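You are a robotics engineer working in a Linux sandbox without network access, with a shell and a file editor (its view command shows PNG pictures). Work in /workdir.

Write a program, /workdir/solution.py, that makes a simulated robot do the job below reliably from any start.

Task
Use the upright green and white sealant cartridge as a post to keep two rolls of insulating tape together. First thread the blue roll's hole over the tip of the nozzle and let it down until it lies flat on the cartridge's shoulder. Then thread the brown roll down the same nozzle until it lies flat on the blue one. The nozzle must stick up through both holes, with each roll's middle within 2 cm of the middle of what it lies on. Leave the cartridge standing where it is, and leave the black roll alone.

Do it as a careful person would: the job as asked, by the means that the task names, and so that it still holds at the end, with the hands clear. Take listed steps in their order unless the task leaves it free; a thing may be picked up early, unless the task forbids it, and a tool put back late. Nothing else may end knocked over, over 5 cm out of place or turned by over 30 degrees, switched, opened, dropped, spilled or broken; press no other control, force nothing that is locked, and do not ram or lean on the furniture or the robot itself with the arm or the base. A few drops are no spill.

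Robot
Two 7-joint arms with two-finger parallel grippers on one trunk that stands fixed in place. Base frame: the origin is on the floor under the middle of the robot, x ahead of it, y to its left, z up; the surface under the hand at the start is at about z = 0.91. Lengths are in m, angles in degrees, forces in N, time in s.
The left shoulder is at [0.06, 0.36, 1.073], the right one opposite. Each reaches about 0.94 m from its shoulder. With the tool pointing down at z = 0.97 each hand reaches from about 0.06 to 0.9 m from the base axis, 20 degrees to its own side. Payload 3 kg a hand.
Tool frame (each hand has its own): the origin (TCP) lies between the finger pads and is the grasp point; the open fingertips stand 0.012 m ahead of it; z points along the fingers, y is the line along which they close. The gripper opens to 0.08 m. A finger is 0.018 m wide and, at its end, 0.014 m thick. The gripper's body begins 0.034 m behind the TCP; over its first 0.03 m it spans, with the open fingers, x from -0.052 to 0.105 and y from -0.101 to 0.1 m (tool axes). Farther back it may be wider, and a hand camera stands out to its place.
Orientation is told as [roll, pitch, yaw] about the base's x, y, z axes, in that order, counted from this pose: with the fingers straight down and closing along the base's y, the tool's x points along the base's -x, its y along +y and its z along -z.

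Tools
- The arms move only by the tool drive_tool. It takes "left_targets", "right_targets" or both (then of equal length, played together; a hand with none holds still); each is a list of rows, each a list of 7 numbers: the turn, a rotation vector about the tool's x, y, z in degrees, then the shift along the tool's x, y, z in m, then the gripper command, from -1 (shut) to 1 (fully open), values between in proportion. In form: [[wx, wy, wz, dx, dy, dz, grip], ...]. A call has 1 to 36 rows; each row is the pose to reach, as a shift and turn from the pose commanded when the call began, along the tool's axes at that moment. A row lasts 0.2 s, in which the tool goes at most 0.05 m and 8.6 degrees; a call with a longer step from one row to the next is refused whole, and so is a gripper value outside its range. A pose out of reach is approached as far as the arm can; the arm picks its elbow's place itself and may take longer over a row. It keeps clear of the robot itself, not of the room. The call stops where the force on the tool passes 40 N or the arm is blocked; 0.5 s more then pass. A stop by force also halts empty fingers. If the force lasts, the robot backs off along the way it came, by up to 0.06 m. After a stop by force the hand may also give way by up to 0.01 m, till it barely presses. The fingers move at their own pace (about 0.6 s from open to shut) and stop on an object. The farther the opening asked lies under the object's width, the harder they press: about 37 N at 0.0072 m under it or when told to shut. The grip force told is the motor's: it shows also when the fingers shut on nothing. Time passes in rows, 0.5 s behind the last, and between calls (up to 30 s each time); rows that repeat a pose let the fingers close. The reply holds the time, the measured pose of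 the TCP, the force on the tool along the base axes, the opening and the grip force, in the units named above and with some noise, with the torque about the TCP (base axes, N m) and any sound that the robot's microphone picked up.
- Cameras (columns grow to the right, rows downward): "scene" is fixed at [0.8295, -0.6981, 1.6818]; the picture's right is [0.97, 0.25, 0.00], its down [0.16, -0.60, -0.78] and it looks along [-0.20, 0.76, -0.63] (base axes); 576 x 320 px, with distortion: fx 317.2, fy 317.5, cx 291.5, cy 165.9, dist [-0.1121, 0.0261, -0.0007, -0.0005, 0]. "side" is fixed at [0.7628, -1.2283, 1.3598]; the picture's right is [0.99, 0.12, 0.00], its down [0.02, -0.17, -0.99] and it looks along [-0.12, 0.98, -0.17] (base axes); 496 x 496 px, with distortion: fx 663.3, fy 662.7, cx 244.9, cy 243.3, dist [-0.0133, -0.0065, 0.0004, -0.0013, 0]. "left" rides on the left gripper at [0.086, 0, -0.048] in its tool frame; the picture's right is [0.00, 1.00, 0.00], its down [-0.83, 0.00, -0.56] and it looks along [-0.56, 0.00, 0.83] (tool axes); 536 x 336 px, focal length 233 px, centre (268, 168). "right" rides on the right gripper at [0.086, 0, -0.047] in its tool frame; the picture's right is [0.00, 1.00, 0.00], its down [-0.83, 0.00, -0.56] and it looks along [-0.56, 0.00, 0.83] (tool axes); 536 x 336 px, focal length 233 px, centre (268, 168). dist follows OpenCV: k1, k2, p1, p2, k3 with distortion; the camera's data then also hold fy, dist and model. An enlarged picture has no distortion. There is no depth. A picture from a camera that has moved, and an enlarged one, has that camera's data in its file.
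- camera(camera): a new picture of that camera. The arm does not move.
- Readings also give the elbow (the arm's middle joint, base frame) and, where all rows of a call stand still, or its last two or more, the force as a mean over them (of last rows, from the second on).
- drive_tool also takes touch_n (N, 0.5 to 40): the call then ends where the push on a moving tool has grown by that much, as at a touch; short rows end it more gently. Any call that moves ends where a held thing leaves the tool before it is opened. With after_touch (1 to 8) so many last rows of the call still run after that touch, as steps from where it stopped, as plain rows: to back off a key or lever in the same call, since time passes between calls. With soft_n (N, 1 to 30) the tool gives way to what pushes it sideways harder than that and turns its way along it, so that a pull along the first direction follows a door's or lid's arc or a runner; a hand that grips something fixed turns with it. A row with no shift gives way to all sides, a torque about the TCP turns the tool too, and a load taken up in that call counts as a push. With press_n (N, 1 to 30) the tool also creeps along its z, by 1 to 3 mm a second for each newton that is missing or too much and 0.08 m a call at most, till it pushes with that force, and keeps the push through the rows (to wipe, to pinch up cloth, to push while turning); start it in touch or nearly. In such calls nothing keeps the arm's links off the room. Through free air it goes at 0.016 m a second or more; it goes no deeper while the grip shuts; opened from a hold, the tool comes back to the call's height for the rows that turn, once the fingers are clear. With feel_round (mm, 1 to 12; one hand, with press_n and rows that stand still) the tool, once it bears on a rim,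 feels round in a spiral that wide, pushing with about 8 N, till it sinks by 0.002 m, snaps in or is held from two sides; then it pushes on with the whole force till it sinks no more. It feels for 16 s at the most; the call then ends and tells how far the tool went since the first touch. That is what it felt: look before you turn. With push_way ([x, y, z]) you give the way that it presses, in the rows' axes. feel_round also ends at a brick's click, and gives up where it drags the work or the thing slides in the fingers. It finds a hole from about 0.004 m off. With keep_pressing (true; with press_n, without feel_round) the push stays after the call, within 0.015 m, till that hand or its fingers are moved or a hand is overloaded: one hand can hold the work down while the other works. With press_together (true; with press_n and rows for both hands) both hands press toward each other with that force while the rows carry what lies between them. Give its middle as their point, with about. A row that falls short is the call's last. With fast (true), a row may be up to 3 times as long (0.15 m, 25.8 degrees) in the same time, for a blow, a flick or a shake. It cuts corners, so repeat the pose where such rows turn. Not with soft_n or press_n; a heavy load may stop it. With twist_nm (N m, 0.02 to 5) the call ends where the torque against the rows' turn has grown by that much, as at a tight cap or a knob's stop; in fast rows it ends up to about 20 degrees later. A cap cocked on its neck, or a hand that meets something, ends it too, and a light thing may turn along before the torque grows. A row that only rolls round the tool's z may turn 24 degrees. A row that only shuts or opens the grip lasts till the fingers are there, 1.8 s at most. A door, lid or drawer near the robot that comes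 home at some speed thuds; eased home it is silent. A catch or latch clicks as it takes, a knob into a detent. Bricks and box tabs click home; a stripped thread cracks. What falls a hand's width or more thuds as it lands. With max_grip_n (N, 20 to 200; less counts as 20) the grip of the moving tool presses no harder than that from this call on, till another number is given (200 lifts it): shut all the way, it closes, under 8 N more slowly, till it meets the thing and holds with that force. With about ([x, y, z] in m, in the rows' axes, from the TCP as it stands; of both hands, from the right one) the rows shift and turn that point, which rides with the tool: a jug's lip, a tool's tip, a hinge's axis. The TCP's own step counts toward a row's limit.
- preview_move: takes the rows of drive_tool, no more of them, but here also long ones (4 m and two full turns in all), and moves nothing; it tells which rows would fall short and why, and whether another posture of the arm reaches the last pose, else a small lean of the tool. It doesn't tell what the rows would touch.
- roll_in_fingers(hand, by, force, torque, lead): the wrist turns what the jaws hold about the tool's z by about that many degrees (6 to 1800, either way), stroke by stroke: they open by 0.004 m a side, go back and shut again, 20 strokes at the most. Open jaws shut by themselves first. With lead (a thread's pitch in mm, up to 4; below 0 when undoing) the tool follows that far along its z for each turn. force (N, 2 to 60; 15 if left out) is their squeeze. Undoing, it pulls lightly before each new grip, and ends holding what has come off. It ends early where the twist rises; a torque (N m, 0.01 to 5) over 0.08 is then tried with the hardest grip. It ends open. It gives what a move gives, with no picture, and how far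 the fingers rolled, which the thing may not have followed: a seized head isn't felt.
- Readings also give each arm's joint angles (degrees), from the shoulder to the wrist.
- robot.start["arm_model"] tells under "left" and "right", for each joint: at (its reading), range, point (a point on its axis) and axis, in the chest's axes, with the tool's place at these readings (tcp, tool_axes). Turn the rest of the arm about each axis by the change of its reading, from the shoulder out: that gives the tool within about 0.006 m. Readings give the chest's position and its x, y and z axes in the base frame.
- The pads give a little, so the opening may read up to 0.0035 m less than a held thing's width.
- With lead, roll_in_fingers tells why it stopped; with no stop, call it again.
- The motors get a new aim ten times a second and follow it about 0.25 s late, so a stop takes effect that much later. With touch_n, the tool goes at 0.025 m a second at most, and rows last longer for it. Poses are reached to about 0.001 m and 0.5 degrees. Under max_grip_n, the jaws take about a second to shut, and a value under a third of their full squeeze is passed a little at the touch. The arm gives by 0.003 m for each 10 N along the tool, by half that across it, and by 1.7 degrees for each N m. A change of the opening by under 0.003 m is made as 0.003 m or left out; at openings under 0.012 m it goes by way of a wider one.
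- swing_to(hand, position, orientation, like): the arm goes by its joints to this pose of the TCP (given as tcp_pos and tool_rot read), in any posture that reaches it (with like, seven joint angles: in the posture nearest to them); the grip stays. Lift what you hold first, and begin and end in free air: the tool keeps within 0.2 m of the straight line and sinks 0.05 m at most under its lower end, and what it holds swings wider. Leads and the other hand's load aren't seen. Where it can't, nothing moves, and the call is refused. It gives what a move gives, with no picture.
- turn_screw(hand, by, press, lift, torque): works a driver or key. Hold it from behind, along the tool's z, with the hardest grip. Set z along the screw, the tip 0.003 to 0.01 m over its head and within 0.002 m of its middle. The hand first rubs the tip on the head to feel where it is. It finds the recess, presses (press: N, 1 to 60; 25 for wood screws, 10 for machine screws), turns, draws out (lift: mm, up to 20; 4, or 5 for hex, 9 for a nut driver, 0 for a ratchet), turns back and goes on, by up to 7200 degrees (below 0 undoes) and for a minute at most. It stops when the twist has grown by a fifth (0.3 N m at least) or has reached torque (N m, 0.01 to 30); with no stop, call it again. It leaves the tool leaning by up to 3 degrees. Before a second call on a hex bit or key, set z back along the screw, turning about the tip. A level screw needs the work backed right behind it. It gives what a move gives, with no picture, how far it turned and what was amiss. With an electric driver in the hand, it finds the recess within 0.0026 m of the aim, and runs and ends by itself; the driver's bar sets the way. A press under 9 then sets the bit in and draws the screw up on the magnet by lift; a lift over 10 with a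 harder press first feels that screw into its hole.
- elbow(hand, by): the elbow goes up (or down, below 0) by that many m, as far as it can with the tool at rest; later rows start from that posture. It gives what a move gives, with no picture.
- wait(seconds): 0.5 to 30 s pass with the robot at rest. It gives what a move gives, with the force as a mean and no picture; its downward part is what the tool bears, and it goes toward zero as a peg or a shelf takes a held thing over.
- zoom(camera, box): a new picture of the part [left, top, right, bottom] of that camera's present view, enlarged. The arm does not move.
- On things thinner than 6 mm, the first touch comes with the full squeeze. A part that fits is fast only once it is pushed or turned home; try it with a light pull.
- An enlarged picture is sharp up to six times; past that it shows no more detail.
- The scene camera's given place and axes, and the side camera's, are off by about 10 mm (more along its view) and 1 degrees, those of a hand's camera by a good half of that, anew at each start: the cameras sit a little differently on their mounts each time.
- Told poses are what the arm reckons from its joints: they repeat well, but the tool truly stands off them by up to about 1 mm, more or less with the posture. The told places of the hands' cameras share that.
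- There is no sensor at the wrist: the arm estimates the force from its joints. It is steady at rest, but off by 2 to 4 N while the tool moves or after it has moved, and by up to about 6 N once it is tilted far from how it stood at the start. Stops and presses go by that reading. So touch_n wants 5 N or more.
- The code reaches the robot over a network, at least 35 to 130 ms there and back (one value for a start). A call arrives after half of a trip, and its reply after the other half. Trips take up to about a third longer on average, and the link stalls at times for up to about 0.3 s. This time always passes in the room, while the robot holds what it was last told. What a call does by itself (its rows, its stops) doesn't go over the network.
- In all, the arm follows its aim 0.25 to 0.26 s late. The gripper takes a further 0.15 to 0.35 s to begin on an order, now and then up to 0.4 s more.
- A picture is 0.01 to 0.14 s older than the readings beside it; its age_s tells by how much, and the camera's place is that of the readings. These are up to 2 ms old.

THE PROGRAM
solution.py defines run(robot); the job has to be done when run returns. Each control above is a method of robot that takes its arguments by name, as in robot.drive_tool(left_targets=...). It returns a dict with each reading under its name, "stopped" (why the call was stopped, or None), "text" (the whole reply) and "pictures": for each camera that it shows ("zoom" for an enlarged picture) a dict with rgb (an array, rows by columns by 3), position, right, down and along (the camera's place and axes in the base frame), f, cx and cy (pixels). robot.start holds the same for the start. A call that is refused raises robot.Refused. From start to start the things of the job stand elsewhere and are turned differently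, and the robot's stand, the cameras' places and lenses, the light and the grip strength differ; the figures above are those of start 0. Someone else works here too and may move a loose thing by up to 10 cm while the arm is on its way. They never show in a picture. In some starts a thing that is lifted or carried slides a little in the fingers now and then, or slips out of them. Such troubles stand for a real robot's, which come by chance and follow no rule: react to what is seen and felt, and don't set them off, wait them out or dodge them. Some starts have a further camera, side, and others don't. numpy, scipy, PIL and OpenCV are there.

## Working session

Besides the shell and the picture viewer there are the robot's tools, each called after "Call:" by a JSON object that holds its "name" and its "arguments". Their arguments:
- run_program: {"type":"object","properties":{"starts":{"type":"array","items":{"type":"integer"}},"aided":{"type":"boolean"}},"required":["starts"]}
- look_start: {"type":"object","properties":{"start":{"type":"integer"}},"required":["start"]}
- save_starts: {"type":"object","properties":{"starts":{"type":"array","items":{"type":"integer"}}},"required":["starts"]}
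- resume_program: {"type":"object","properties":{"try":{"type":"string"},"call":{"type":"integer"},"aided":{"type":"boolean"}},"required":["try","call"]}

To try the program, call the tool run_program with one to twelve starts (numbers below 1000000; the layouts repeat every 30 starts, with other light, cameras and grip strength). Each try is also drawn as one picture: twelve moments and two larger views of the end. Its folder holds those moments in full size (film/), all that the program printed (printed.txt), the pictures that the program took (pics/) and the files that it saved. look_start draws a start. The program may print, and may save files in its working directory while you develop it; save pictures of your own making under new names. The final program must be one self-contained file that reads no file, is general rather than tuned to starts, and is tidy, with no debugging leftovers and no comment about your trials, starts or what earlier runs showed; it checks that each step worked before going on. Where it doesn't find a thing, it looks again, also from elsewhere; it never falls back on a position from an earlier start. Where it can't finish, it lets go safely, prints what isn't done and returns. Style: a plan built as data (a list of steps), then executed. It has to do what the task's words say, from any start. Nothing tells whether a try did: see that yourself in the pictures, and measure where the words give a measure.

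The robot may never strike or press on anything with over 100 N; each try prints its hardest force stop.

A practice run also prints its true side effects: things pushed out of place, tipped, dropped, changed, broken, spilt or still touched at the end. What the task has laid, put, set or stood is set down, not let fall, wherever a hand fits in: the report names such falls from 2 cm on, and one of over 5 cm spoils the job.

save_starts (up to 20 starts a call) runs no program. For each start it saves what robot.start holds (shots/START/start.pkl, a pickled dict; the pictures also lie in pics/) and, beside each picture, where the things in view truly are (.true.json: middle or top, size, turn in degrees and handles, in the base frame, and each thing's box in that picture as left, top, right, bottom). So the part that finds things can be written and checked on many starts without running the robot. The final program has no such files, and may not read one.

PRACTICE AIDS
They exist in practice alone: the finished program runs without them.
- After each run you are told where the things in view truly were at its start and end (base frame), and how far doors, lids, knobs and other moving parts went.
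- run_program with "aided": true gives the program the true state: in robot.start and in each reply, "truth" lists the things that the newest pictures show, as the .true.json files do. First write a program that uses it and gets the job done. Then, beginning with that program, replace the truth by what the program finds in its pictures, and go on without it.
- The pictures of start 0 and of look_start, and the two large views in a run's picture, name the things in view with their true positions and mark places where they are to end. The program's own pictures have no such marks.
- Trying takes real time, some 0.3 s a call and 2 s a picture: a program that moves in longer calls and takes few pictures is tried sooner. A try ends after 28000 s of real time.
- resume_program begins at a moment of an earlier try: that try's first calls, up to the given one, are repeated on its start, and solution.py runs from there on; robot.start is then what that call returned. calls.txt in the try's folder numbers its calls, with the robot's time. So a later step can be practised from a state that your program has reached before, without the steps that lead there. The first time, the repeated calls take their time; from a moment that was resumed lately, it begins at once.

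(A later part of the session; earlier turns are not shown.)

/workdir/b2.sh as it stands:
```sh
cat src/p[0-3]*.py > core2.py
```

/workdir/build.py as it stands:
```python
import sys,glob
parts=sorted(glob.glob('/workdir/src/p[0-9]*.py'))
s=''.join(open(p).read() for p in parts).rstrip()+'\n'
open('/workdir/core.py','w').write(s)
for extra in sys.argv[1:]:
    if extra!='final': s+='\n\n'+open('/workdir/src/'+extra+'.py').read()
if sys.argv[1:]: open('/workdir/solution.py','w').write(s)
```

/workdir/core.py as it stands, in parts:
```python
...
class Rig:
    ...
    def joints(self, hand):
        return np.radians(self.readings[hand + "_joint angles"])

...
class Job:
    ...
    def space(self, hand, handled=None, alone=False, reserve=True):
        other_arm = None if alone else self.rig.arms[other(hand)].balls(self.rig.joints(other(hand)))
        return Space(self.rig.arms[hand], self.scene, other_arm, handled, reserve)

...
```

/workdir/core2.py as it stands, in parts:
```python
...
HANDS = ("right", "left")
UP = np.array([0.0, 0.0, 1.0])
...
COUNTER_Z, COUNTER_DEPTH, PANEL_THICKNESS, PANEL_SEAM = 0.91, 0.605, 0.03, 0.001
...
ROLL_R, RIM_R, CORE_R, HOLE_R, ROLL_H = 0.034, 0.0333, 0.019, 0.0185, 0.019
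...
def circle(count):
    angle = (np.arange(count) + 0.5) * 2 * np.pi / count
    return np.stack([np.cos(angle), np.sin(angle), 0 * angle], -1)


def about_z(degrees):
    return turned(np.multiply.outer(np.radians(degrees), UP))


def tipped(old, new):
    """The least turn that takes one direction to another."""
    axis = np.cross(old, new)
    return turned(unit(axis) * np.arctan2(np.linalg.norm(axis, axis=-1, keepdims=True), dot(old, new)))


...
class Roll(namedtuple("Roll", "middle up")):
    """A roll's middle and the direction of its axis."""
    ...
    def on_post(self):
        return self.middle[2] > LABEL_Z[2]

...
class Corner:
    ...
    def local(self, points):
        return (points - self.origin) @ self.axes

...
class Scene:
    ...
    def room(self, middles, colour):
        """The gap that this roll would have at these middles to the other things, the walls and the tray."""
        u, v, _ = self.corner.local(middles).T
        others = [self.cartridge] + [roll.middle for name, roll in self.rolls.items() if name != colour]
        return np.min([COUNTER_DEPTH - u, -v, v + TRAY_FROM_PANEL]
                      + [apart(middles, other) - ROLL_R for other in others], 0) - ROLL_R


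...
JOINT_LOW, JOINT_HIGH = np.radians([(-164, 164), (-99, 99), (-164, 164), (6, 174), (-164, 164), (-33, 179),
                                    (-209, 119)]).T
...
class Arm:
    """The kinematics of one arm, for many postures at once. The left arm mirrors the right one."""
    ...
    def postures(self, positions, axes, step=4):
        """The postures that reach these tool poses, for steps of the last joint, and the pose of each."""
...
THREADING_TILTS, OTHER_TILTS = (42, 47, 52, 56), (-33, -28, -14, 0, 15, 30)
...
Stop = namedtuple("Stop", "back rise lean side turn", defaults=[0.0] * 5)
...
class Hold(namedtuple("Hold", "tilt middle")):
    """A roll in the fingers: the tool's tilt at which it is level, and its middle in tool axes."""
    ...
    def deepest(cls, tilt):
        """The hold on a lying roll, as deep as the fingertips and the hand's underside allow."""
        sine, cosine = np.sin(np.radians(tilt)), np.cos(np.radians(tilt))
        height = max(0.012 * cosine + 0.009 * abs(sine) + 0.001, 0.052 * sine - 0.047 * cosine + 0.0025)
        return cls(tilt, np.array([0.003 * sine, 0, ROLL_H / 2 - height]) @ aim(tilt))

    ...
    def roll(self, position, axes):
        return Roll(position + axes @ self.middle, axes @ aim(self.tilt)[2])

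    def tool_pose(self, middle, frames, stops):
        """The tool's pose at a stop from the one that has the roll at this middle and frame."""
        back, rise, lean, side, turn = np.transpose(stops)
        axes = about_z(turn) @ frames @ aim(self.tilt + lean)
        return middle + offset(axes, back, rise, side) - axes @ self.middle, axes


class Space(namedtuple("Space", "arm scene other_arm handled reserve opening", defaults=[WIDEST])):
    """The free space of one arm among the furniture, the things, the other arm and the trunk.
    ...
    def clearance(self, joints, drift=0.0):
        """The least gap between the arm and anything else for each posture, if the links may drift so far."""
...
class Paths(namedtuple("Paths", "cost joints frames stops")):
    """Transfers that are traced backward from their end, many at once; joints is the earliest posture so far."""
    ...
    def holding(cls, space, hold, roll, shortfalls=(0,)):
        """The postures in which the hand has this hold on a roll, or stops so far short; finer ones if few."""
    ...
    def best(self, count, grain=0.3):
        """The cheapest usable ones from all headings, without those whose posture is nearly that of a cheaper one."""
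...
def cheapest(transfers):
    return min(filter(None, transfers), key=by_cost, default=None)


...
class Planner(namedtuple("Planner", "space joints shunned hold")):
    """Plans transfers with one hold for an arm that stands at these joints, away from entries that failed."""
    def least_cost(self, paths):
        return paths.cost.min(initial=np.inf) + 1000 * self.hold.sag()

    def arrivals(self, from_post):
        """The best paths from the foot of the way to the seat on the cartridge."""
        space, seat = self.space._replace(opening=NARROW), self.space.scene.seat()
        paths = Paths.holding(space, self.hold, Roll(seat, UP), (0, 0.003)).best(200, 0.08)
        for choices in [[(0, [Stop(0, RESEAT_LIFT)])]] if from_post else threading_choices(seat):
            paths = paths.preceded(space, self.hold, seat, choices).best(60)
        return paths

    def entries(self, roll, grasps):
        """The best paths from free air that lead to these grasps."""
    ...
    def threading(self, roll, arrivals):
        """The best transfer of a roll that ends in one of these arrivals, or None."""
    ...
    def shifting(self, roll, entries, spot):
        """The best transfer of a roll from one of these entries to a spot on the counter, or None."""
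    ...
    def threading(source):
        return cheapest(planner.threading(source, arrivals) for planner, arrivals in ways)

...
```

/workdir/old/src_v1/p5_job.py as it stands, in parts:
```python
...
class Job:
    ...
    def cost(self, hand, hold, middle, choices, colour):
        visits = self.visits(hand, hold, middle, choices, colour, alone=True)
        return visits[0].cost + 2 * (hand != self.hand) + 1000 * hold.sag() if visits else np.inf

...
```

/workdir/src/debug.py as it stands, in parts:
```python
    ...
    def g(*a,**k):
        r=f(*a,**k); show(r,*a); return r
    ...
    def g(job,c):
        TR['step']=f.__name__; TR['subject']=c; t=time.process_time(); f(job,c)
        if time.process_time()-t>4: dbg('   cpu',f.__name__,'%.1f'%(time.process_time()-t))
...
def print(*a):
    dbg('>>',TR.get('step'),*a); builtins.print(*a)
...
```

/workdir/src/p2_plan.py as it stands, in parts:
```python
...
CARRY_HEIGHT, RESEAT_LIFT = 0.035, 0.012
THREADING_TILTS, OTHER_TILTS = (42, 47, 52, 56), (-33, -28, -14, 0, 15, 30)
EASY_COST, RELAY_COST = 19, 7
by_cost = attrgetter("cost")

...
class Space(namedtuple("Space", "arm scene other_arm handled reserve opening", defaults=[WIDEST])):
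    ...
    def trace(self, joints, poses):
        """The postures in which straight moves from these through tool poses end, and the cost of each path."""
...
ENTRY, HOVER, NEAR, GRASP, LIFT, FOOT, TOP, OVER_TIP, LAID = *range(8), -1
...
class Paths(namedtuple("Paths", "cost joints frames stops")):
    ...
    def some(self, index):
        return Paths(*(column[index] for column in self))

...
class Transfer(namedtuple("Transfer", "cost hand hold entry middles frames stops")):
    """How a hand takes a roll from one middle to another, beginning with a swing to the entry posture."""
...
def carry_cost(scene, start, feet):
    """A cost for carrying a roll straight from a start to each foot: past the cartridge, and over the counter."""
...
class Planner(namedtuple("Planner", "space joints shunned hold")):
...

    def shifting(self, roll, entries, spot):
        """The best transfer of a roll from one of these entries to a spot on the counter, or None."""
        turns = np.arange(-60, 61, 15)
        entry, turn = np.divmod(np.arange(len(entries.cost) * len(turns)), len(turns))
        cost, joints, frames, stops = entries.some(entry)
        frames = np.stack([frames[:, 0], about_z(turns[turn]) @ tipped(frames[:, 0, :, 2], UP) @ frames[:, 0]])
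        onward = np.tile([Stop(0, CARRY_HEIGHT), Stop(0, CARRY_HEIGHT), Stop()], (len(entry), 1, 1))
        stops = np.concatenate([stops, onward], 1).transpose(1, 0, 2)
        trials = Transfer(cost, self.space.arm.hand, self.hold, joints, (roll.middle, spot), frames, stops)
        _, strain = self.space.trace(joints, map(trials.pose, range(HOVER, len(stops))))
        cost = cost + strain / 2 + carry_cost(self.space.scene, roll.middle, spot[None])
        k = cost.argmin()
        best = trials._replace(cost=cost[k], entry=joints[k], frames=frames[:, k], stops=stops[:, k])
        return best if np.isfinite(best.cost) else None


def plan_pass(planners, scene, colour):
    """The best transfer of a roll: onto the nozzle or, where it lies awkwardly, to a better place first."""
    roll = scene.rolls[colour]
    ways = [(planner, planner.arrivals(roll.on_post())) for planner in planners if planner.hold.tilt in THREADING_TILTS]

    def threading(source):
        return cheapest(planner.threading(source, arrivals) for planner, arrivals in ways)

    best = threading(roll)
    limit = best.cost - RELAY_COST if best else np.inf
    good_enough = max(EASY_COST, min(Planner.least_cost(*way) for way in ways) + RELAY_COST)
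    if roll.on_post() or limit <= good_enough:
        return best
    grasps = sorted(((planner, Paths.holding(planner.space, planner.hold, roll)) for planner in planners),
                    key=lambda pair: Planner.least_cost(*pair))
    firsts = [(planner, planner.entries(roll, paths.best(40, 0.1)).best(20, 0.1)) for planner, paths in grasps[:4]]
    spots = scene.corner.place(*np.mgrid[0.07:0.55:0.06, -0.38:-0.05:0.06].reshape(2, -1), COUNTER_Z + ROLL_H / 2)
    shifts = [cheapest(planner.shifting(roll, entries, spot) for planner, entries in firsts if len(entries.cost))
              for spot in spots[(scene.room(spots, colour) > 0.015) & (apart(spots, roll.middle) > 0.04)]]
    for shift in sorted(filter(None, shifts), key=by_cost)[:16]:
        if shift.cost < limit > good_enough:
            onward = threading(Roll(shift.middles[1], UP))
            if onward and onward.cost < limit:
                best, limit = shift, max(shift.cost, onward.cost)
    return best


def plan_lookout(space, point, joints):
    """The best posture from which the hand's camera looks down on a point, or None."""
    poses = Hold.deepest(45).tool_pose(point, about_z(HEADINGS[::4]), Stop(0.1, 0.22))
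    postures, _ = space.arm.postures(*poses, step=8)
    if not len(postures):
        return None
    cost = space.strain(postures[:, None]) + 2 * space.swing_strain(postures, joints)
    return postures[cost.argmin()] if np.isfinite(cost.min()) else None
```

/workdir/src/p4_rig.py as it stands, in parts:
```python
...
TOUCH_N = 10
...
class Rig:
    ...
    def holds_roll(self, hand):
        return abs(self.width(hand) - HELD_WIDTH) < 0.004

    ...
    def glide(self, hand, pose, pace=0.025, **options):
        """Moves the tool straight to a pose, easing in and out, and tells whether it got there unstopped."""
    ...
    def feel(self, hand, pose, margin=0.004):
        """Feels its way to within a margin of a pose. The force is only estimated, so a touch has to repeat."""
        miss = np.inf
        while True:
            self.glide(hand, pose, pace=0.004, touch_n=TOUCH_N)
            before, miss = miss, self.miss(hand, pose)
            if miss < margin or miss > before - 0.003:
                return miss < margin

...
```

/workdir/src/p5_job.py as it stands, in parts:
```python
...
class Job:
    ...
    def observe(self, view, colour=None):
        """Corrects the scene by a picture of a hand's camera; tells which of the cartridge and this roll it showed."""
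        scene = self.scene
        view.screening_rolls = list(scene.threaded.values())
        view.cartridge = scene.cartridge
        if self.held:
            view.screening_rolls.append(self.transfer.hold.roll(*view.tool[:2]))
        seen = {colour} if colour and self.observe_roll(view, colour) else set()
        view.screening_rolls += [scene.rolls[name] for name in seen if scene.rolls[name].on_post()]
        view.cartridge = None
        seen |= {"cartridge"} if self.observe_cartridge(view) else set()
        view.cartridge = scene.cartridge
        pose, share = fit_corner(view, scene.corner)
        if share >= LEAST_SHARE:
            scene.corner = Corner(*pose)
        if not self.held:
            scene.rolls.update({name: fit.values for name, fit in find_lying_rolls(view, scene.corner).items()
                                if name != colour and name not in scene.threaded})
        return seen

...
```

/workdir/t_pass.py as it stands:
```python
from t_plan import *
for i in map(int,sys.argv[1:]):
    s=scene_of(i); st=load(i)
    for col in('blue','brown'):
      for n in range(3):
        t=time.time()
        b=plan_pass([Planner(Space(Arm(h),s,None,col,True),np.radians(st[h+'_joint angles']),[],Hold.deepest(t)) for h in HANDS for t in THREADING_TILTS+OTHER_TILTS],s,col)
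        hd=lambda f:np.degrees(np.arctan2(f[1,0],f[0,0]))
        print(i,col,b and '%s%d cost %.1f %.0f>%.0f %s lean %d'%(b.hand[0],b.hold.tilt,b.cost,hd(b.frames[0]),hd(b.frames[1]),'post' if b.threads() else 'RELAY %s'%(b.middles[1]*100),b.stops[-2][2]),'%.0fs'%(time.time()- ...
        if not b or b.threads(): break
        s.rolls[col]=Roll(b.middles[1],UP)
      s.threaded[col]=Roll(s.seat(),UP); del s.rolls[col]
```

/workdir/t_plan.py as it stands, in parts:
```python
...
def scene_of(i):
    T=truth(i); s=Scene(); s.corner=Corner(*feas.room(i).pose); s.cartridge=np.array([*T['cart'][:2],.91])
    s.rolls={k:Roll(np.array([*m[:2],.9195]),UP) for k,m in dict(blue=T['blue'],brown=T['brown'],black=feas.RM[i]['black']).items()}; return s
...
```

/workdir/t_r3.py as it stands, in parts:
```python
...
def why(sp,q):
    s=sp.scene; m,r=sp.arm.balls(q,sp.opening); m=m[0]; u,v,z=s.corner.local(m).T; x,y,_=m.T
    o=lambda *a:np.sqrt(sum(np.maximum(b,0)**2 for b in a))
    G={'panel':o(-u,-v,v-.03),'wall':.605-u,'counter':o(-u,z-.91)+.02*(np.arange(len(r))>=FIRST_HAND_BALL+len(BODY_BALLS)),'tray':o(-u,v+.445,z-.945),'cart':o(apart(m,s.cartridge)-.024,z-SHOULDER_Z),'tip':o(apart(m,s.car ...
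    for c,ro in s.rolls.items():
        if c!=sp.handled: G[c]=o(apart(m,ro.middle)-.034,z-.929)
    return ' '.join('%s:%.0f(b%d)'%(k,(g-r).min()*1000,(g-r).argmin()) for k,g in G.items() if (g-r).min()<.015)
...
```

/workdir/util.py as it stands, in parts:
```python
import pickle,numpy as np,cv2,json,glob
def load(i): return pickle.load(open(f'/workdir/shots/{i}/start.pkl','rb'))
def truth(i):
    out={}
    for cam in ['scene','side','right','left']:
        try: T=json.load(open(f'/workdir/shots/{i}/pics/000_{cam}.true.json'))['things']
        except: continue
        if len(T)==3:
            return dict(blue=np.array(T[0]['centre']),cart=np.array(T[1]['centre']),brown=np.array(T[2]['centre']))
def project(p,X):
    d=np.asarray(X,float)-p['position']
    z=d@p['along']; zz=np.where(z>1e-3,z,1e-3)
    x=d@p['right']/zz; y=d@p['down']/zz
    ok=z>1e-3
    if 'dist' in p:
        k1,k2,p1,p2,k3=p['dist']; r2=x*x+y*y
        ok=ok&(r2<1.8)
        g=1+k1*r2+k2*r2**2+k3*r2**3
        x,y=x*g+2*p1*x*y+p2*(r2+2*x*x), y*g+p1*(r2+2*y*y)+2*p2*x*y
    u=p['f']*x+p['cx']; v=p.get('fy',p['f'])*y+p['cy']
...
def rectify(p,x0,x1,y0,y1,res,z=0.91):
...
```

```bash
cd /workdir && cat > t_r10.py <<'EOF'
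from t_plan import *
np.set_printoptions(precision=3)
for i in map(int,sys.argv[1:]):
    s=scene_of(i); st=load(i); col='blue'; roll=s.rolls[col]
    PL=[Planner(Space(Arm(h),s,None,col,True),np.radians(st[h+'_joint angles']),[],Hold.deepest(t)) for h in HANDS for t in THREADING_TILTS+OTHER_TILTS]
    W=[(p,p.arrivals(False)) for p in PL if p.hold.tilt>45]
    G=sorted(((p,Paths.holding(p.space,p.hold,roll)) for p in PL),key=lambda x:Planner.least_cost(*x))
    F=[(p,p.entries(roll,a.best(40,.1)).best(20,.1)) for p,a in G[:3]]
    ys=np.arange(.02,-.17,-.02)
    print(i,'   ',*['%13.3f'%(roll.middle[1]+y) for y in ys])
    for x in np.arange(.10,-.13,-.02):
        line='%.3f'%(roll.middle[0]+x)
        for y in ys:
            sp=roll.middle+[x,y,0]
            if s.room(sp,col)<.005 or s.corner.local(sp)[0]<.04: line+=' '*14; continue
            sh=cheapest(p.shifting(roll,e,sp) for p,e in F if len(e.cost)); o=None
            if sh: o=cheapest(p.threading(Roll(sp,UP),a) for p,a in W)
            line+='%14s'%('.' if not sh else '%s%d:%.0f '%(sh.hand[0],-sh.hold.tilt,sh.cost)+('%s%d:%.0f'%(o.hand[0],o.hold.tilt,o.cost) if o else '-'))
        print(line,flush=True)
EOF
export OMP_NUM_THREADS=1; python3 t_r10.py 19 > /tmp/a19 & python3 t_r10.py 27 > /tmp/a27; wait; cat /tmp/a19 /tmp/a27
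```

```text
19             0.143         0.123         0.103         0.083         0.063         0.043         0.023         0.003        -0.017        -0.037
0.835                                         .             .             .             .             .             .             .             .
0.815                                         .             .             .             .             .             .             .             .
0.795                                         .             .             .             .             .             .             .             .
0.775                                         . r28:54 r56:21             .             .             .             .             .             .
0.755                                         .             .             .             .             .             .             .             .
0.735                                         .             .             .             .             .             .             .             .
0.715                                  r28:49 -             .             .             .             .             .             .             .
0.695                                         .      r28:52 -      r28:54 - r28:64 r52:31             .             .             .             .
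0.675                                         .             .      r28:52 -      r28:54 -      r28:55 -             .             .             .
0.655                                         .      r33:74 -             .             .             .                                          
0.635                                         .             .             .             .                                                        
0.615                                         .             .             .             .                                                        
27             0.174         0.154         0.134         0.114         0.094         0.074         0.054         0.034         0.014        -0.006
0.847                           .             .             .             .             .             .             .             .             .
0.827                           .             .      l14:13 -             .             .             .                                          
0.807                    l14:14 -      l14:14 -      l14:15 -             .             .                                                        
0.787                    l14:12 -      l14:13 -             .             .                                                                      
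0.767                    l14:11 -      l14:12 -             .             .                                                                      
0.747                    l14:10 -      l14:11 -             .             .                                                                      
0.727               l14:10 l52:25 l14:10 l52:25             .             .             .                                                        
0.707               l14:11 l52:19 l14:11 l52:17 l14:14 l52:16             .             .             .                                          
0.687                                                                                                                                            
0.667                                                                                                                                            
0.647                                                                                                                                            
0.627                                                                                                                                            
```

```bash
cd /workdir && cat t_r3.py; cat t_r7.py
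```

```text
from t_plan import *
np.set_printoptions(precision=1)
def why(sp,q):
    s=sp.scene; m,r=sp.arm.balls(q,sp.opening); m=m[0]; u,v,z=s.corner.local(m).T; x,y,_=m.T
    o=lambda *a:np.sqrt(sum(np.maximum(b,0)**2 for b in a))
    G={'panel':o(-u,-v,v-.03),'wall':.605-u,'counter':o(-u,z-.91)+.02*(np.arange(len(r))>=FIRST_HAND_BALL+len(BODY_BALLS)),'tray':o(-u,v+.445,z-.945),'cart':o(apart(m,s.cartridge)-.024,z-SHOULDER_Z),'tip':o(apart(m,s.cartridge)-.004,z-TIP_Z)}
    for c,ro in s.rolls.items():
        if c!=sp.handled: G[c]=o(apart(m,ro.middle)-.034,z-.929)
    return ' '.join('%s:%.0f(b%d)'%(k,(g-r).min()*1000,(g-r).argmin()) for k,g in G.items() if (g-r).min()<.015)
def probe(i,col,tilts,hands=HANDS,short=0,lift=0):
    s=scene_of(i); roll=s.rolls[col]
    for h in hands:
      sp=Space(Arm(h),s,None,col,True)
      for tilt in tilts:
        H=Hold.deepest(tilt); hs=np.arange(-180,180,1.); fr=about_z(hs)
        J,pose=sp.arm.postures(*H.tool_pose(roll.middle,fr,np.array([short,lift,0])),1)
        if not len(J): print(i,h,tilt,'no ik'); continue
        spare=np.degrees(np.minimum(J-JOINT_LOW,JOINT_HIGH-J).min(1)); ok=(spare>3)&(np.degrees(J[:,3])>31)&(J[:,1]>-.8)
        if not ok.any(): print(i,h,tilt,'limits'); continue
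        J,pose=J[ok],pose[ok]; gap=sp.clearance(J); k=gap.argmax(); print(i,h,tilt,'gap %.1f'%(gap[k]*1000),'head',hs[pose[k]],np.degrees(J[k]),why(sp,J[k]))
if __name__=='__main__':
    s=scene_of(6); print(s.rolls['blue'].middle*100,s.cartridge*100,s.corner.pose*100,FIRST_FOREARM_BALL,FIRST_HAND_BALL)
    probe(6,'blue',(-33,-28,-22,26,32,38,44,48,52,54,56,58,60))
from t_r3 import *
hd=lambda f:np.degrees(np.arctan2(f[...,1,0],f[...,0,0]))
i=19; s=scene_of(i); st=load(i); roll=s.rolls['blue']
for res in (True,False):
 for h in HANDS:
  for t in THREADING_TILTS+OTHER_TILTS+(-22,):
    P=Planner(Space(Arm(h),s,None,'blue',res),np.radians(st[h+'_joint angles']),[],Hold.deepest(t))
    g=Paths.holding(P.space,P.hold,roll)
    if not np.isfinite(g.cost).any(): continue
    e=P.entries(roll,g.best(40,.1)).best(20,.1); print(res,h,t,np.isfinite(g.cost).sum(),len(g.best(40,.1).cost),'%.1f'%g.cost.min(),'entries',e.cost[:5])
    if len(e.cost):
        print('   ',np.degrees(e.joints[0]),e.stops[0,0]*[100,100,1,100,1])
        spots=s.corner.place(*np.mgrid[0.07:0.55:0.075, -0.38:-0.05:0.075].reshape(2, -1), COUNTER_Z + ROLL_H / 2)
        print('   ',[(sp[:2]*100,round(b.cost)) for sp in spots[s.room(spots,'blue')>.015] if (b:=P.shifting(roll,e,sp))])
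```

```bash
cd /workdir && cat > t_r11.py <<'EOF'
from t_r3 import *
def probe(i,col,tilts,hands=HANDS):
    s=scene_of(i); roll=s.rolls[col]
    for h in hands:
      sp=Space(Arm(h),s,None,col,True)
      for tilt in tilts:
        H=Hold.deepest(tilt); hs=np.arange(-180,180,1.); fr=about_z(hs)
        J,pose=sp.arm.postures(*H.tool_pose(roll.middle,fr,Stop()),1)
        if not len(J): print(i,h,tilt,'no ik'); continue
        spare=np.degrees(np.minimum(J-JOINT_LOW,JOINT_HIGH-J).min(1)); ok=(spare>3)&(np.degrees(J[:,3])>31)&(J[:,1]>-.8)
        if not ok.any(): print(i,h,tilt,'limits'); continue
        J,pose=J[ok],pose[ok]; gap=sp.clearance(J); k=gap.argmax(); print(i,h,tilt,'gap %.1f'%(gap[k]*1000),'head',hs[pose[k]],np.degrees(J[k]),why(sp,J[k]))
for i in (19,6): probe(i,'blue',(-40,-33,-28,-22,-14,42,47,52,56,60))
EOF
OMP_NUM_THREADS=1 python3 t_r11.py; python3 - <<'EOF'
import sys; sys.path.insert(0,'/workdir')
from t_plan import *
np.set_printoptions(precision=3)
s=scene_of(6); print(s.corner.pose,s.cartridge,s.rolls)
EOF
```

```text
19 right -40 gap -10.5 head -78.0 [ 56.4  84.4 -82.4  50.8 120.6  92.  -96. ] counter:-11(b29) cart:-5(b22) tip:15(b22)
19 right -33 gap 3.6 head -72.0 [ 42.5  74.8 -46.6  33.4  78.4  82.6 -94. ] panel:11(b61) counter:4(b29) cart:7(b22)
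19 right -28 gap 6.3 head -73.0 [ 28.1  68.4   4.8  35.1  24.1  71.7 -84. ] panel:12(b61) counter:13(b29) cart:6(b22) tip:7(b17)
19 right -22 gap 5.2 head -76.0 [ 23.9  69.5  20.9  34.4   1.6  70.9 -74. ] panel:6(b57) cart:5(b22) tip:15(b17)
19 right -14 gap -2.6 head -90.0 [ 18.2  71.4  42.3  37.4 -29.5  70.8 -50. ] panel:-3(b57) cart:3(b22)
19 right 42 gap -3.4 head 106.0 [ 47.8  74.5 -55.9  44.   96.3  84.8  80. ] panel:-3(b29) cart:3(b17) tip:4(b17)
19 right 47 gap -2.3 head 102.0 [ 52.6  74.2 -60.5  52.7 106.   84.9  78. ] panel:6(b29) cart:-2(b22) tip:1(b17)
19 right 52 gap -8.7 head 99.0 [ 54.7  73.1 -60.1  58.3 111.2  84.1  76. ] cart:-9(b18) tip:-8(b17)
19 right 56 gap -4.6 head 111.0 [  4.3  93.2  89.9  34.6 -36.5  73.7  98. ] panel:9(b62) cart:-5(b19)
19 right 60 gap 5.8 head 111.0 [  3.5  91.4  83.9  35.6 -25.9  72.1  95. ] panel:9(b62) cart:6(b18)
19 left -40 gap -18.6 head -118.0 [-132.2  -42.6  154.    86.9  -27.5   56.7  106. ] panel:-10(b14) counter:-11(b29) cart:-19(b24) tip:1(b24)
19 left -33 gap -8.6 head -126.0 [ 53.1  41.6 -34.2  92.6 -14.8  46.7  91. ] panel:-8(b14) counter:4(b29) cart:-9(b21) tip:11(b21)
19 left -28 gap -13.4 head -128.0 [ 53.3  41.3 -35.4  93.   -6.9  45.6  83. ] panel:-13(b56) counter:13(b29) cart:-12(b21) tip:8(b21)
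19 left -22 gap -19.0 head -128.0 [ 52.4  41.6 -35.7  91.8   1.8  47.3  76. ] panel:-19(b14) cart:-19(b21) tip:1(b21)
19 left -14 gap -21.3 head -80.0 [ 49.1  50.7 -39.8  74.4  18.5  71.  112. ] panel:-21(b14) cart:-21(b21) tip:-2(b19)
19 left 42 gap -20.4 head 63.0 [-136.   -42.3  159.5   85.6  -33.4   59.7  -70. ] panel:-17(b14) cart:-20(b24) tip:-0(b24)
19 left 47 gap -25.0 head 94.0 [  55.6   95.  -102.7   42.6   56.3  106.4  -81. ] panel:6(b29) cart:-25(b18) tip:-5(b18)
19 left 52 gap -25.0 head 93.0 [ 53.5  93.6 -98.4  36.9  48.2 107.  -79. ] cart:-25(b20) tip:-5(b20)
19 left 56 gap -24.8 head 33.0 [  82.5   63.1  -66.5  108.8    2.4   16.  -104. ] panel:-25(b39) counter:-9(b21) cart:-25(b24) tip:-5(b24) brown:6(b21)
19 left 60 gap -24.4 head 33.0 [ 80.8  59.1 -65.5 108.7 -20.9  16.4 -85. ] panel:-23(b39) counter:3(b21) cart:-24(b25) tip:-4(b25)
6 right -40 gap -46.0 head -141.0 [ 28.6  75.8  -8.7  32.   26.   34.7 -26. ] counter:-11(b29) cart:-46(b20) tip:-26(b20)
6 right -33 no ik
6 right -28 no ik
6 right -22 no ik
6 right -14 no ik
6 right 42 gap -49.3 head 38.0 [  26.8   72.3   -1.8   39.2   19.6   28.3 -205. ] cart:-49(b22) tip:-29(b22)
6 right 47 gap -42.4 head 1.0 [  48.9   94.3  -86.4   32.6   71.9   39.8 -156. ] counter:14(b21) cart:-42(b22) tip:-22(b22)
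6 right 52 gap -35.9 head -6.0 [  49.2   95.2  -87.    32.    60.3   38.2 -141. ] counter:-12(b21) cart:-36(b22) tip:-16(b22)
6 right 56 gap -31.3 head -10.0 [  49.4   94.9  -85.5   31.9   49.8   37.4 -131. ] counter:-24(b21) cart:-31(b22) tip:-11(b22)
6 right 60 gap -30.9 head -13.0 [  49.4   89.1  -69.    34.2   20.8   34.  -118. ] counter:-31(b21) cart:-31(b22) tip:-11(b22)
6 left -40 gap -10.5 head 136.0 [ 52.9  95.4 -95.4  59.1 129.6  67.1 -56. ] panel:-6(b24) counter:-11(b29) cart:9(b19)
6 left -33 gap 3.6 head 134.0 [ 47.8  90.7 -90.9  50.  116.9  68.9 -53. ] panel:6(b9) counter:4(b29) cart:5(b19)
6 left -28 gap -7.0 head 140.0 [ 45.2  90.3 -91.6  44.  109.7  69.4 -42. ] panel:-7(b9) counter:13(b29) cart:-7(b19) tip:13(b19)
6 left -22 gap -48.8 head 161.0 [ 30.5  74.4 -31.1  31.   32.4  56.8  -5. ] panel:-49(b12) cart:-20(b21) tip:0(b21)
6 left -14 no ik
6 left 42 gap -8.6 head -43.0 [ 47.6  72.4 -55.8  58.5  94.7  46.5 116. ] panel:-9(b24) cart:10(b19)
6 left 47 gap -3.6 head -36.0 [ 49.7  70.9 -52.5  62.2  98.   36.7 116. ] panel:-2(b24) cart:-4(b21)
6 left 52 gap -4.7 head -34.0 [ 48.   68.  -45.3  63.3 101.3  29.  109. ] panel:-5(b24) cart:-3(b21)
6 left 56 gap -4.4 head -32.0 [ 49.6  68.7 -46.9  63.8 110.2  26.5 104. ] panel:-4(b24) cart:-3(b21)
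6 left 60 gap -2.4 head -29.0 [ 47.6  66.8 -41.   62.7 114.8  19.7  97. ] panel:-2(b11) cart:-2(b21)
[ 0.397  0.211 -0.   ] [ 0.671 -0.04   0.91 ] {'blue': Roll(middle=array([0.881, 0.048, 0.919]), up=array([0., 0., 1.])), 'brown': Roll(middle=array([ 0.591, -0.183,  0.919]), up=array([0., 0., 1.])), 'black': Roll(middle=array([ 0.856, -0.106,  0.919]), up=array([0., 0., 1.]))}
```

View /workdir/shots/19/pics/000_scene.png

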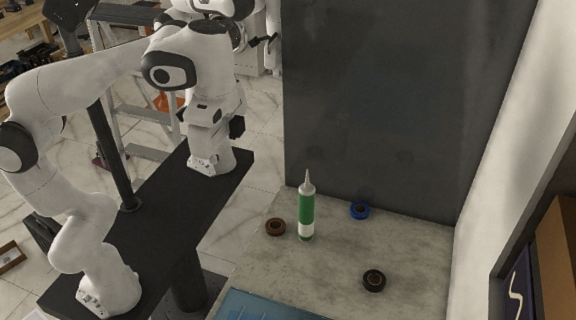

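```bash
cd /workdir && cat > t_r12.py <<'EOF'
from t_plan import *
np.set_printoptions(precision=3)
i=19; s=scene_of(i); st=load(i); col='blue'
PL=[Planner(Space(Arm(h),s,None,col,True),np.radians(st[h+'_joint angles']),[],Hold.deepest(t)) for h in HANDS for t in THREADING_TILTS+OTHER_TILTS]
for xy in ((.715,.103),(.695,.083),(.695,.063),(.675,.063),(.675,.023),(.775,.083),(.735,.083)):
    roll=Roll(np.array([*xy,.9195]),UP)
    G=sorted(((p,Paths.holding(p.space,p.hold,roll)) for p in PL),key=lambda x:Planner.least_cost(*x))
    F=[(p,p.entries(roll,a.best(40,.1)).best(20,.1)) for p,a in G[:4]]
    print(xy,['%s%d:%.0f'%(p.space.arm.hand[0],p.hold.tilt,p.least_cost(a)) for p,a in G[:4]],['%.0f'%a.cost.min(initial=np.inf) for p,a in F])
roll=s.rolls[col]
for t in (-22,-25,-28,-33):
    p=PL[0]._replace(hold=Hold.deepest(t)); g=Paths.holding(p.space,p.hold,roll); e=p.entries(roll,g.best(40,.1)).best(20,.1)
    print(t,np.isfinite(g.cost).sum(),g.cost.min(),e.cost.round(),[np.degrees(j).round() for j in e.joints[:3]],e.stops[:3,0])
EOF
OMP_NUM_THREADS=1 python3 t_r12.py
```

```text
(0.715, 0.103) ['r56:15', 'r-28:17', 'r-33:17', 'r-14:19'] ['22', '33', '34', '40']
(0.695, 0.083) ['r52:9', 'r56:11', 'r30:15', 'r-28:15'] ['18', '18', '32', '32']
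(0.695, 0.063) ['r52:8', 'r47:9', 'r56:12', 'r30:13'] ['17', '19', '20', '26']
(0.675, 0.063) ['r52:13', 'r47:13', 'l-14:14', 'r30:14'] ['26', '25', '26', '28']
(0.675, 0.023) ['r52:8', 'r47:8', 'r42:8', 'r30:11'] ['16', '16', '15', '24']
(0.775, 0.083) ['r52:10', 'r56:11', 'r-28:13', 'r30:14'] ['17', '14', '26', '26']
(0.735, 0.083) ['r52:9', 'r56:11', 'r47:14', 'r-28:14'] ['14', '14', '25', '36']
-22 24 11.43230786783196 [40. 40. 40. 40. 41. 41. 42. 42. 42. 42. 42. 43. 43. 43. 44. 44. 44. 44. 45. 45.] [array([ 16.,  45.,  27.,  49.,  -1.,  76., -53.]), array([ 17.,  55.,  26.,  44.,  -3.,  71., -56.]), array([ 18.,  48.,  30.,  43.,  -2.,  83., -65.])] [[  0.06   0.22   0.     0.03 -15.  ]
 [  0.06   0.13   0.    -0.03 -15.  ]
 [  0.01   0.22   0.     0.08   0.  ]]
-25 25 11.111291470833574 [39. 40. 40. 40. 41. 41. 41. 41. 41. 42. 42. 42. 42. 42. 43. 43. 43. 44.] [array([ 23.,  53.,   9.,  45.,  15.,  71., -65.]), array([ 24.,  50.,  18.,  38.,   7.,  79., -57.]), array([ 25.,  53.,   5.,  44.,  19.,  71., -66.])] [[  0.06   0.13   0.    -0.03 -15.  ]
 [  0.01   0.22   0.     0.03 -15.  ]
 [  0.06   0.13   0.    -0.03 -15.  ]]
-28 27 11.02037627215049 [40. 41. 41. 42. 42. 43. 44. 45. 46. 46. 49. 54.] [array([ 26.,  51.,   2.,  49.,  25.,  69., -70.]), array([ 28.,  51.,  -3.,  49.,  29.,  70., -71.]), array([ 31.,  51.,  -8.,  48.,  33.,  70., -72.])] [[  0.06   0.13   0.    -0.03 -15.  ]
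 [  0.06   0.13   0.    -0.03 -15.  ]
 [  0.06   0.13   0.    -0.03 -15.  ]]
-33 20 12.251805656789362 [40. 63. 72.] [array([ 30.,  59., -10.,  36.,  41.,  81., -85.]), array([  45.,   84., -108.,   36.,  135.,  106.,  -86.]), array([-135.,  -84.,   72.,   36.,  135.,  106.,  -86.])] [[0.04 0.12 0.   0.   0.  ]
 [0.04 0.12 0.   0.   0.  ]
 [0.04 0.12 0.   0.   0.  ]]
```

```bash
cd /workdir && python3 - <<'EOF'
p='src/p2_plan.py'; s=open(p).read()
old=s[s.index('def plan_pass('):s.index('def plan_lookout(')]
new='''def plan_pass(planners, scene, colour):
    """The best transfer of a roll: onto the nozzle or, where it lies awkwardly, to a better place first."""
    roll = scene.rolls[colour]
    ways = [(planner, planner.arrivals(roll.on_post())) for planner in planners if planner.hold.tilt in THREADING_TILTS]

    def threading(source):
        return cheapest(planner.threading(source, arrivals) for planner, arrivals in ways)

    def takings(source):
        """The entries for the few holds that suit a roll best."""
        grasps = sorted(((planner, Paths.holding(planner.space, planner.hold, source)) for planner in planners),
                        key=lambda pair: Planner.least_cost(*pair))
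        return [(planner, planner.entries(source, paths.best(40, 0.1)).best(20, 0.1)) for planner, paths in grasps[:4]]

    def outlook(source):
        """The cost of threading a roll from there or, failing that, of shifting it once more."""
        direct = threading(source)
        return direct.cost if direct else 3 * RELAY_COST + min(Planner.least_cost(*pair) for pair in takings(source))

    best = threading(roll)
    limit = best.cost - RELAY_COST if best else np.inf
    good_enough = max(EASY_COST, min(Planner.least_cost(*way) for way in ways) + RELAY_COST)
    if roll.on_post() or limit <= good_enough:
        return best
    firsts = takings(roll)
    for distance in RELAY_DISTANCES:
        spots = roll.middle * [1, 1, 0] + distance * circle(12) + (COUNTER_Z + ROLL_H / 2) * UP
        spots = spots[(scene.room(spots, colour) > 0.015) & (scene.corner.local(spots)[:, 0] > 0.05)]
        shifts = [cheapest(planner.shifting(roll, entries, spot) for planner, entries in firsts if len(entries.cost))
                  for spot in spots if limit > good_enough]
        for shift in sorted(filter(None, shifts), key=by_cost):
            cost = np.hypot(shift.cost, outlook(Roll(shift.middles[1], UP))) if shift.cost < limit else np.inf
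            if cost < limit:
                best, limit = shift, cost
        good_enough += 1
    return best


'''
s=s.replace(old,new)
s=s.replace('EASY_COST, RELAY_COST = 19, 7','EASY_COST, RELAY_COST = 19, 7\nRELAY_DISTANCES = (0.04, 0.06, 0.09, 0.13, 0.18, 0.24, 0.31)')
open(p,'w').write(s)
p='src/p4_rig.py'; s=open(p).read()
s=s.replace('''        miss = np.inf
        while True:
            self.glide(hand, pose, pace=0.004, touch_n=TOUCH_N)
            before, miss = miss, self.miss(hand, pose)
            if miss < margin or miss > before - 0.003:''','''        miss, loaded = np.inf, self.holds_roll(hand)
        while True:
            self.glide(hand, pose, pace=0.004, touch_n=TOUCH_N)
            before, miss = miss, self.miss(hand, pose)
            if miss < margin or miss > before - 0.003 or loaded != self.holds_roll(hand):''')
open(p,'w').write(s)
p='src/p5_job.py'; s=open(p).read()
s=s.replace('''        if self.held:
            self.scene.rolls[colour], self.held = self.transfer.hold.roll(*rig.pose(hand)), None
''','''        if self.held and rig.holds_roll(hand):
            self.scene.rolls[colour] = self.transfer.hold.roll(*rig.pose(hand))
        self.held = None
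''')
open(p,'w').write(s)
EOF
sh b2.sh; export OMP_NUM_THREADS=1; python3 t_pass.py 19 6 > /tmp/a19 & python3 t_pass.py 27 16 1 24 > /tmp/a27; wait; cat /tmp/a19 /tmp/a27
```

```text
19 blue r-28 cost 54.4 -75>-90 RELAY [78.  8. 92.] lean 0 40s
19 blue r56 cost 19.9 92>112 post lean 0 6s
19 brown l52 cost 11.4 42>32 post lean 0 7s
6 blue None 15s
6 brown r52 cost 16.2 -53>0 post lean 0 5s
27 blue l-14 cost 11.2 -110>-110 RELAY [71. 14. 92.] lean 0 19s
27 blue l52 cost 17.4 38>-2 post lean 0 4s
27 brown l52 cost 15.0 -15>32 post lean 0 4s
16 blue l52 cost 11.5 2>18 RELAY [82. 11. 92.] lean 0 45s
16 blue r52 cost 17.7 18>30 post lean 0 3s
16 brown r52 cost 15.0 2>10 post lean 0 3s
1 blue l52 cost 14.1 75>28 post lean 0 9s
1 brown r0 cost 7.3 110>110 RELAY [ 59. -13.  92.] lean 0 20s
1 brown l52 cost 13.8 -12>22 post lean 0 7s
24 blue l52 cost 19.6 78>28 post lean 0 6s
24 brown l47 cost 16.8 -112>-98 post lean 0 8s
```

```bash
cd /workdir && cat > t_r13.py <<'EOF'
from t_plan import *
import core2
np.set_printoptions(precision=3)
i=6; s=scene_of(i); st=load(i); col='blue'; roll=s.rolls[col]
res=sys.argv[1]=='1'
PL=[Planner(Space(Arm(h),s,None,col,res),np.radians(st[h+'_joint angles']),[],Hold.deepest(t)) for h in HANDS for t in THREADING_TILTS+OTHER_TILTS]
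W=[(p,p.arrivals(False)) for p in PL if p.hold.tilt>45]
G=sorted(((p,Paths.holding(p.space,p.hold,roll)) for p in PL),key=lambda x:Planner.least_cost(*x))
F=[(p,p.entries(roll,a.best(40,.1)).best(20,.1)) for p,a in G[:3]]
print([(p.space.arm.hand,p.hold.tilt,e.cost.round()) for p,e in F])
ys=np.arange(.10,-.11,-.02)
print(i,'   ',*['%13.3f'%(roll.middle[1]+y) for y in ys])
for x in np.arange(.0,-.17,-.02):
    line='%.3f'%(roll.middle[0]+x)
    for y in ys:
        sp=roll.middle+[x,y,0]
        if s.room(sp,col)<.005 or s.corner.local(sp)[0]<.04: line+=' '*14; continue
        sh=cheapest(p.shifting(roll,e,sp) for p,e in F if len(e.cost)); o=None
        if sh: o=cheapest(p.threading(Roll(sp,UP),a) for p,a in W)
        line+='%14s'%('.' if not sh else '%s%d:%.0f '%(sh.hand[0],-sh.hold.tilt,sh.cost)+('%s%d:%.0f'%(o.hand[0],o.hold.tilt,o.cost) if o else '-'))
    print(line,flush=True)
EOF
export OMP_NUM_THREADS=1; python3 t_r13.py 1 > /tmp/a19 & python3 t_r13.py 0 > /tmp/a27; wait; cat /tmp/a19 /tmp/a27
```

```text
[('left', -33, array([42., 43., 43., 44., 44., 45., 45., 46., 46., 46., 47., 49., 53., 54., 55., 55., 56., 57., 57., 59.])), ('right', 42, array([], dtype=float64)), ('right', 47, array([], dtype=float64))]
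6             0.148         0.128         0.108         0.088         0.068         0.048         0.028         0.008        -0.012        -0.032        -0.052
0.881             .             .             .             .             .      l33:48 -             .             .             .             .              
0.861             .             .             .             .             .             .      l33:49 -             .             .             .              
0.841             .             .             .             .             .             . l33:52 r56:35             .             .             .              
0.821             .             .             .             .             .             .             . l33:49 r56:29             .             .              
0.801             .             .             .             .             .             .             .             . l33:49 r52:25             .             .
0.781             .             .             .             .             .             .             .             .             .             .             .
0.761             .             .             .             .             .             .             .             .             .             .             .
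0.741             .             .             .             .             .             .             .             .             .                            
0.721             .             .             .             .             .             .             .                                                        
[('left', -33, array([42., 43., 43., 44., 44., 45., 45., 45., 46., 46., 46., 47., 48., 48., 49., 49., 49., 49., 51., 51.])), ('right', 42, array([], dtype=float64)), ('right', 47, array([], dtype=float64))]
6             0.148         0.128         0.108         0.088         0.068         0.048         0.028         0.008        -0.012        -0.032        -0.052
0.881             .             .             .             .             .      l33:48 -             .             .             .             .              
0.861             .             .             .             .             .      l33:58 -      l33:49 -             .             .             .              
0.841             .             .             .             .             .             . l33:50 r56:35             .             .             .              
0.821             .             .             .             .             .             . l33:61 r56:29 l33:49 r56:29             .             .              
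0.801             .             .             .             .             .             .             . l33:53 r52:27 l33:49 r52:25             .             .
0.781             .             .             .             .             .             .             . l33:53 r56:40             .             .             .
0.761             .             .             .             .             .             .             .      l33:54 -      l33:50 -             .             .
0.741             .             .             .             .             .             .      l33:58 -      l33:55 -             .                            
0.721             .             .             .             .             .             .      l33:58 -                                                        
```

```bash
cd /workdir && python3 - <<'EOF'
p='src/p2_plan.py'; s=open(p).read()
old=s[s.index('    def shifting('):s.index('def plan_pass(')]
new='''    def shiftings(self, roll, entries, spots):
        """For each spot on the counter, the best transfer of a roll there from one of these entries, or None."""
        turns = np.arange(-60, 61, 15)
        entry, turn = np.divmod(np.arange(len(entries.cost) * len(turns)), len(turns))
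        cost, joints, frames, stops = entries.some(entry)
        frames = np.stack([frames[:, 0], about_z(turns[turn]) @ tipped(frames[:, 0, :, 2], UP) @ frames[:, 0]])
        onward = np.tile([Stop(0, CARRY_HEIGHT), Stop(0, CARRY_HEIGHT), Stop()], (len(entry), 1, 1))
        stops = np.concatenate([stops, onward], 1).transpose(1, 0, 2)
        trials = Transfer(cost, self.space.arm.hand, self.hold, joints, (roll.middle, None), frames, stops)
        lifted, taking = self.space.trace(joints, map(trials.pose, range(HOVER, FOOT)))
        for spot in spots:
            trials = trials._replace(middles=(roll.middle, spot))
            _, carrying = self.space.trace(lifted, map(trials.pose, (FOOT, LAID)))
            total = cost + np.maximum(taking, carrying) / 2 + carry_cost(self.space.scene, roll.middle, spot[None])
            k = total.argmin()
            best = trials._replace(cost=total[k], entry=joints[k], frames=frames[:, k], stops=stops[:, k])
            yield best if np.isfinite(best.cost) else None


def free_spots(scene, colour):
    """Free places on the counter for a roll, on a spiral out from where it lies."""
    angle, distance = 2.4 * np.arange(200), np.geomspace(0.035, 0.33, 200)
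    x, y, _ = scene.rolls[colour].middle
    spots = np.column_stack([x + distance * np.cos(angle), y + distance * np.sin(angle),
                             np.full(200, COUNTER_Z + ROLL_H / 2)])
    return spots[(scene.room(spots, colour) > 0.015) & (scene.corner.local(spots)[:, 0] > 0.05)]


'''
s=s.replace(old,new)
old=s[s.index('    firsts = takings(roll)'):s.index('def plan_lookout(')]
new='''    spots = free_spots(scene, colour)
    shifts = [planner.shiftings(roll, entries, spots) for planner, entries in takings(roll) if len(entries.cost)]
    for shift in filter(None, map(cheapest, zip(*shifts))):
        if shift.cost < limit:
            cost = np.hypot(shift.cost, outlook(Roll(shift.middles[1], UP)))
            best, limit = (shift, cost) if cost < limit else (best, limit)
        good_enough += 0.15
        if limit <= good_enough:
            break
    return best


'''
s=s.replace(old,new)
s=s.replace('\nRELAY_DISTANCES = (0.04, 0.06, 0.09, 0.13, 0.18, 0.24, 0.31)','')
open(p,'w').write(s)
EOF
sh b2.sh; export OMP_NUM_THREADS=1; python3 t_pass.py 19 6 > /tmp/a19 & python3 t_pass.py 27 16 1 > /tmp/a27; wait; cat /tmp/a19 /tmp/a27
```

```text
19 blue r-28 cost 54.3 -75>-90 RELAY [78.  8. 92.] lean 0 36s
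19 blue r56 cost 19.2 95>128 post lean 0 7s
19 brown l52 cost 11.4 42>32 post lean 0 8s
6 blue l-33 cost 48.3 135>105 RELAY [82.  1. 92.] lean 0 43s
6 blue r56 cost 26.9 82>115 post lean 0 20s
6 brown r52 cost 16.2 -53>0 post lean 0 7s
27 blue l-14 cost 11.4 -110>-125 RELAY [70. 14. 92.] lean 0 29s
27 blue l52 cost 16.4 35>18 post lean 0 4s
27 brown l52 cost 15.0 -15>32 post lean 0 5s
16 blue l56 cost 28.7 2>-25 post lean 17 28s
16 brown r52 cost 15.0 2>10 post lean 0 3s
1 blue l52 cost 14.1 75>28 post lean 0 10s
1 brown r0 cost 7.1 128>113 RELAY [ 59. -13.  92.] lean 0 16s
1 brown r52 cost 14.4 -15>-15 post lean 0 8s
```

```bash
cd /workdir; python3 build.py debug
```

```text
(no output)
```

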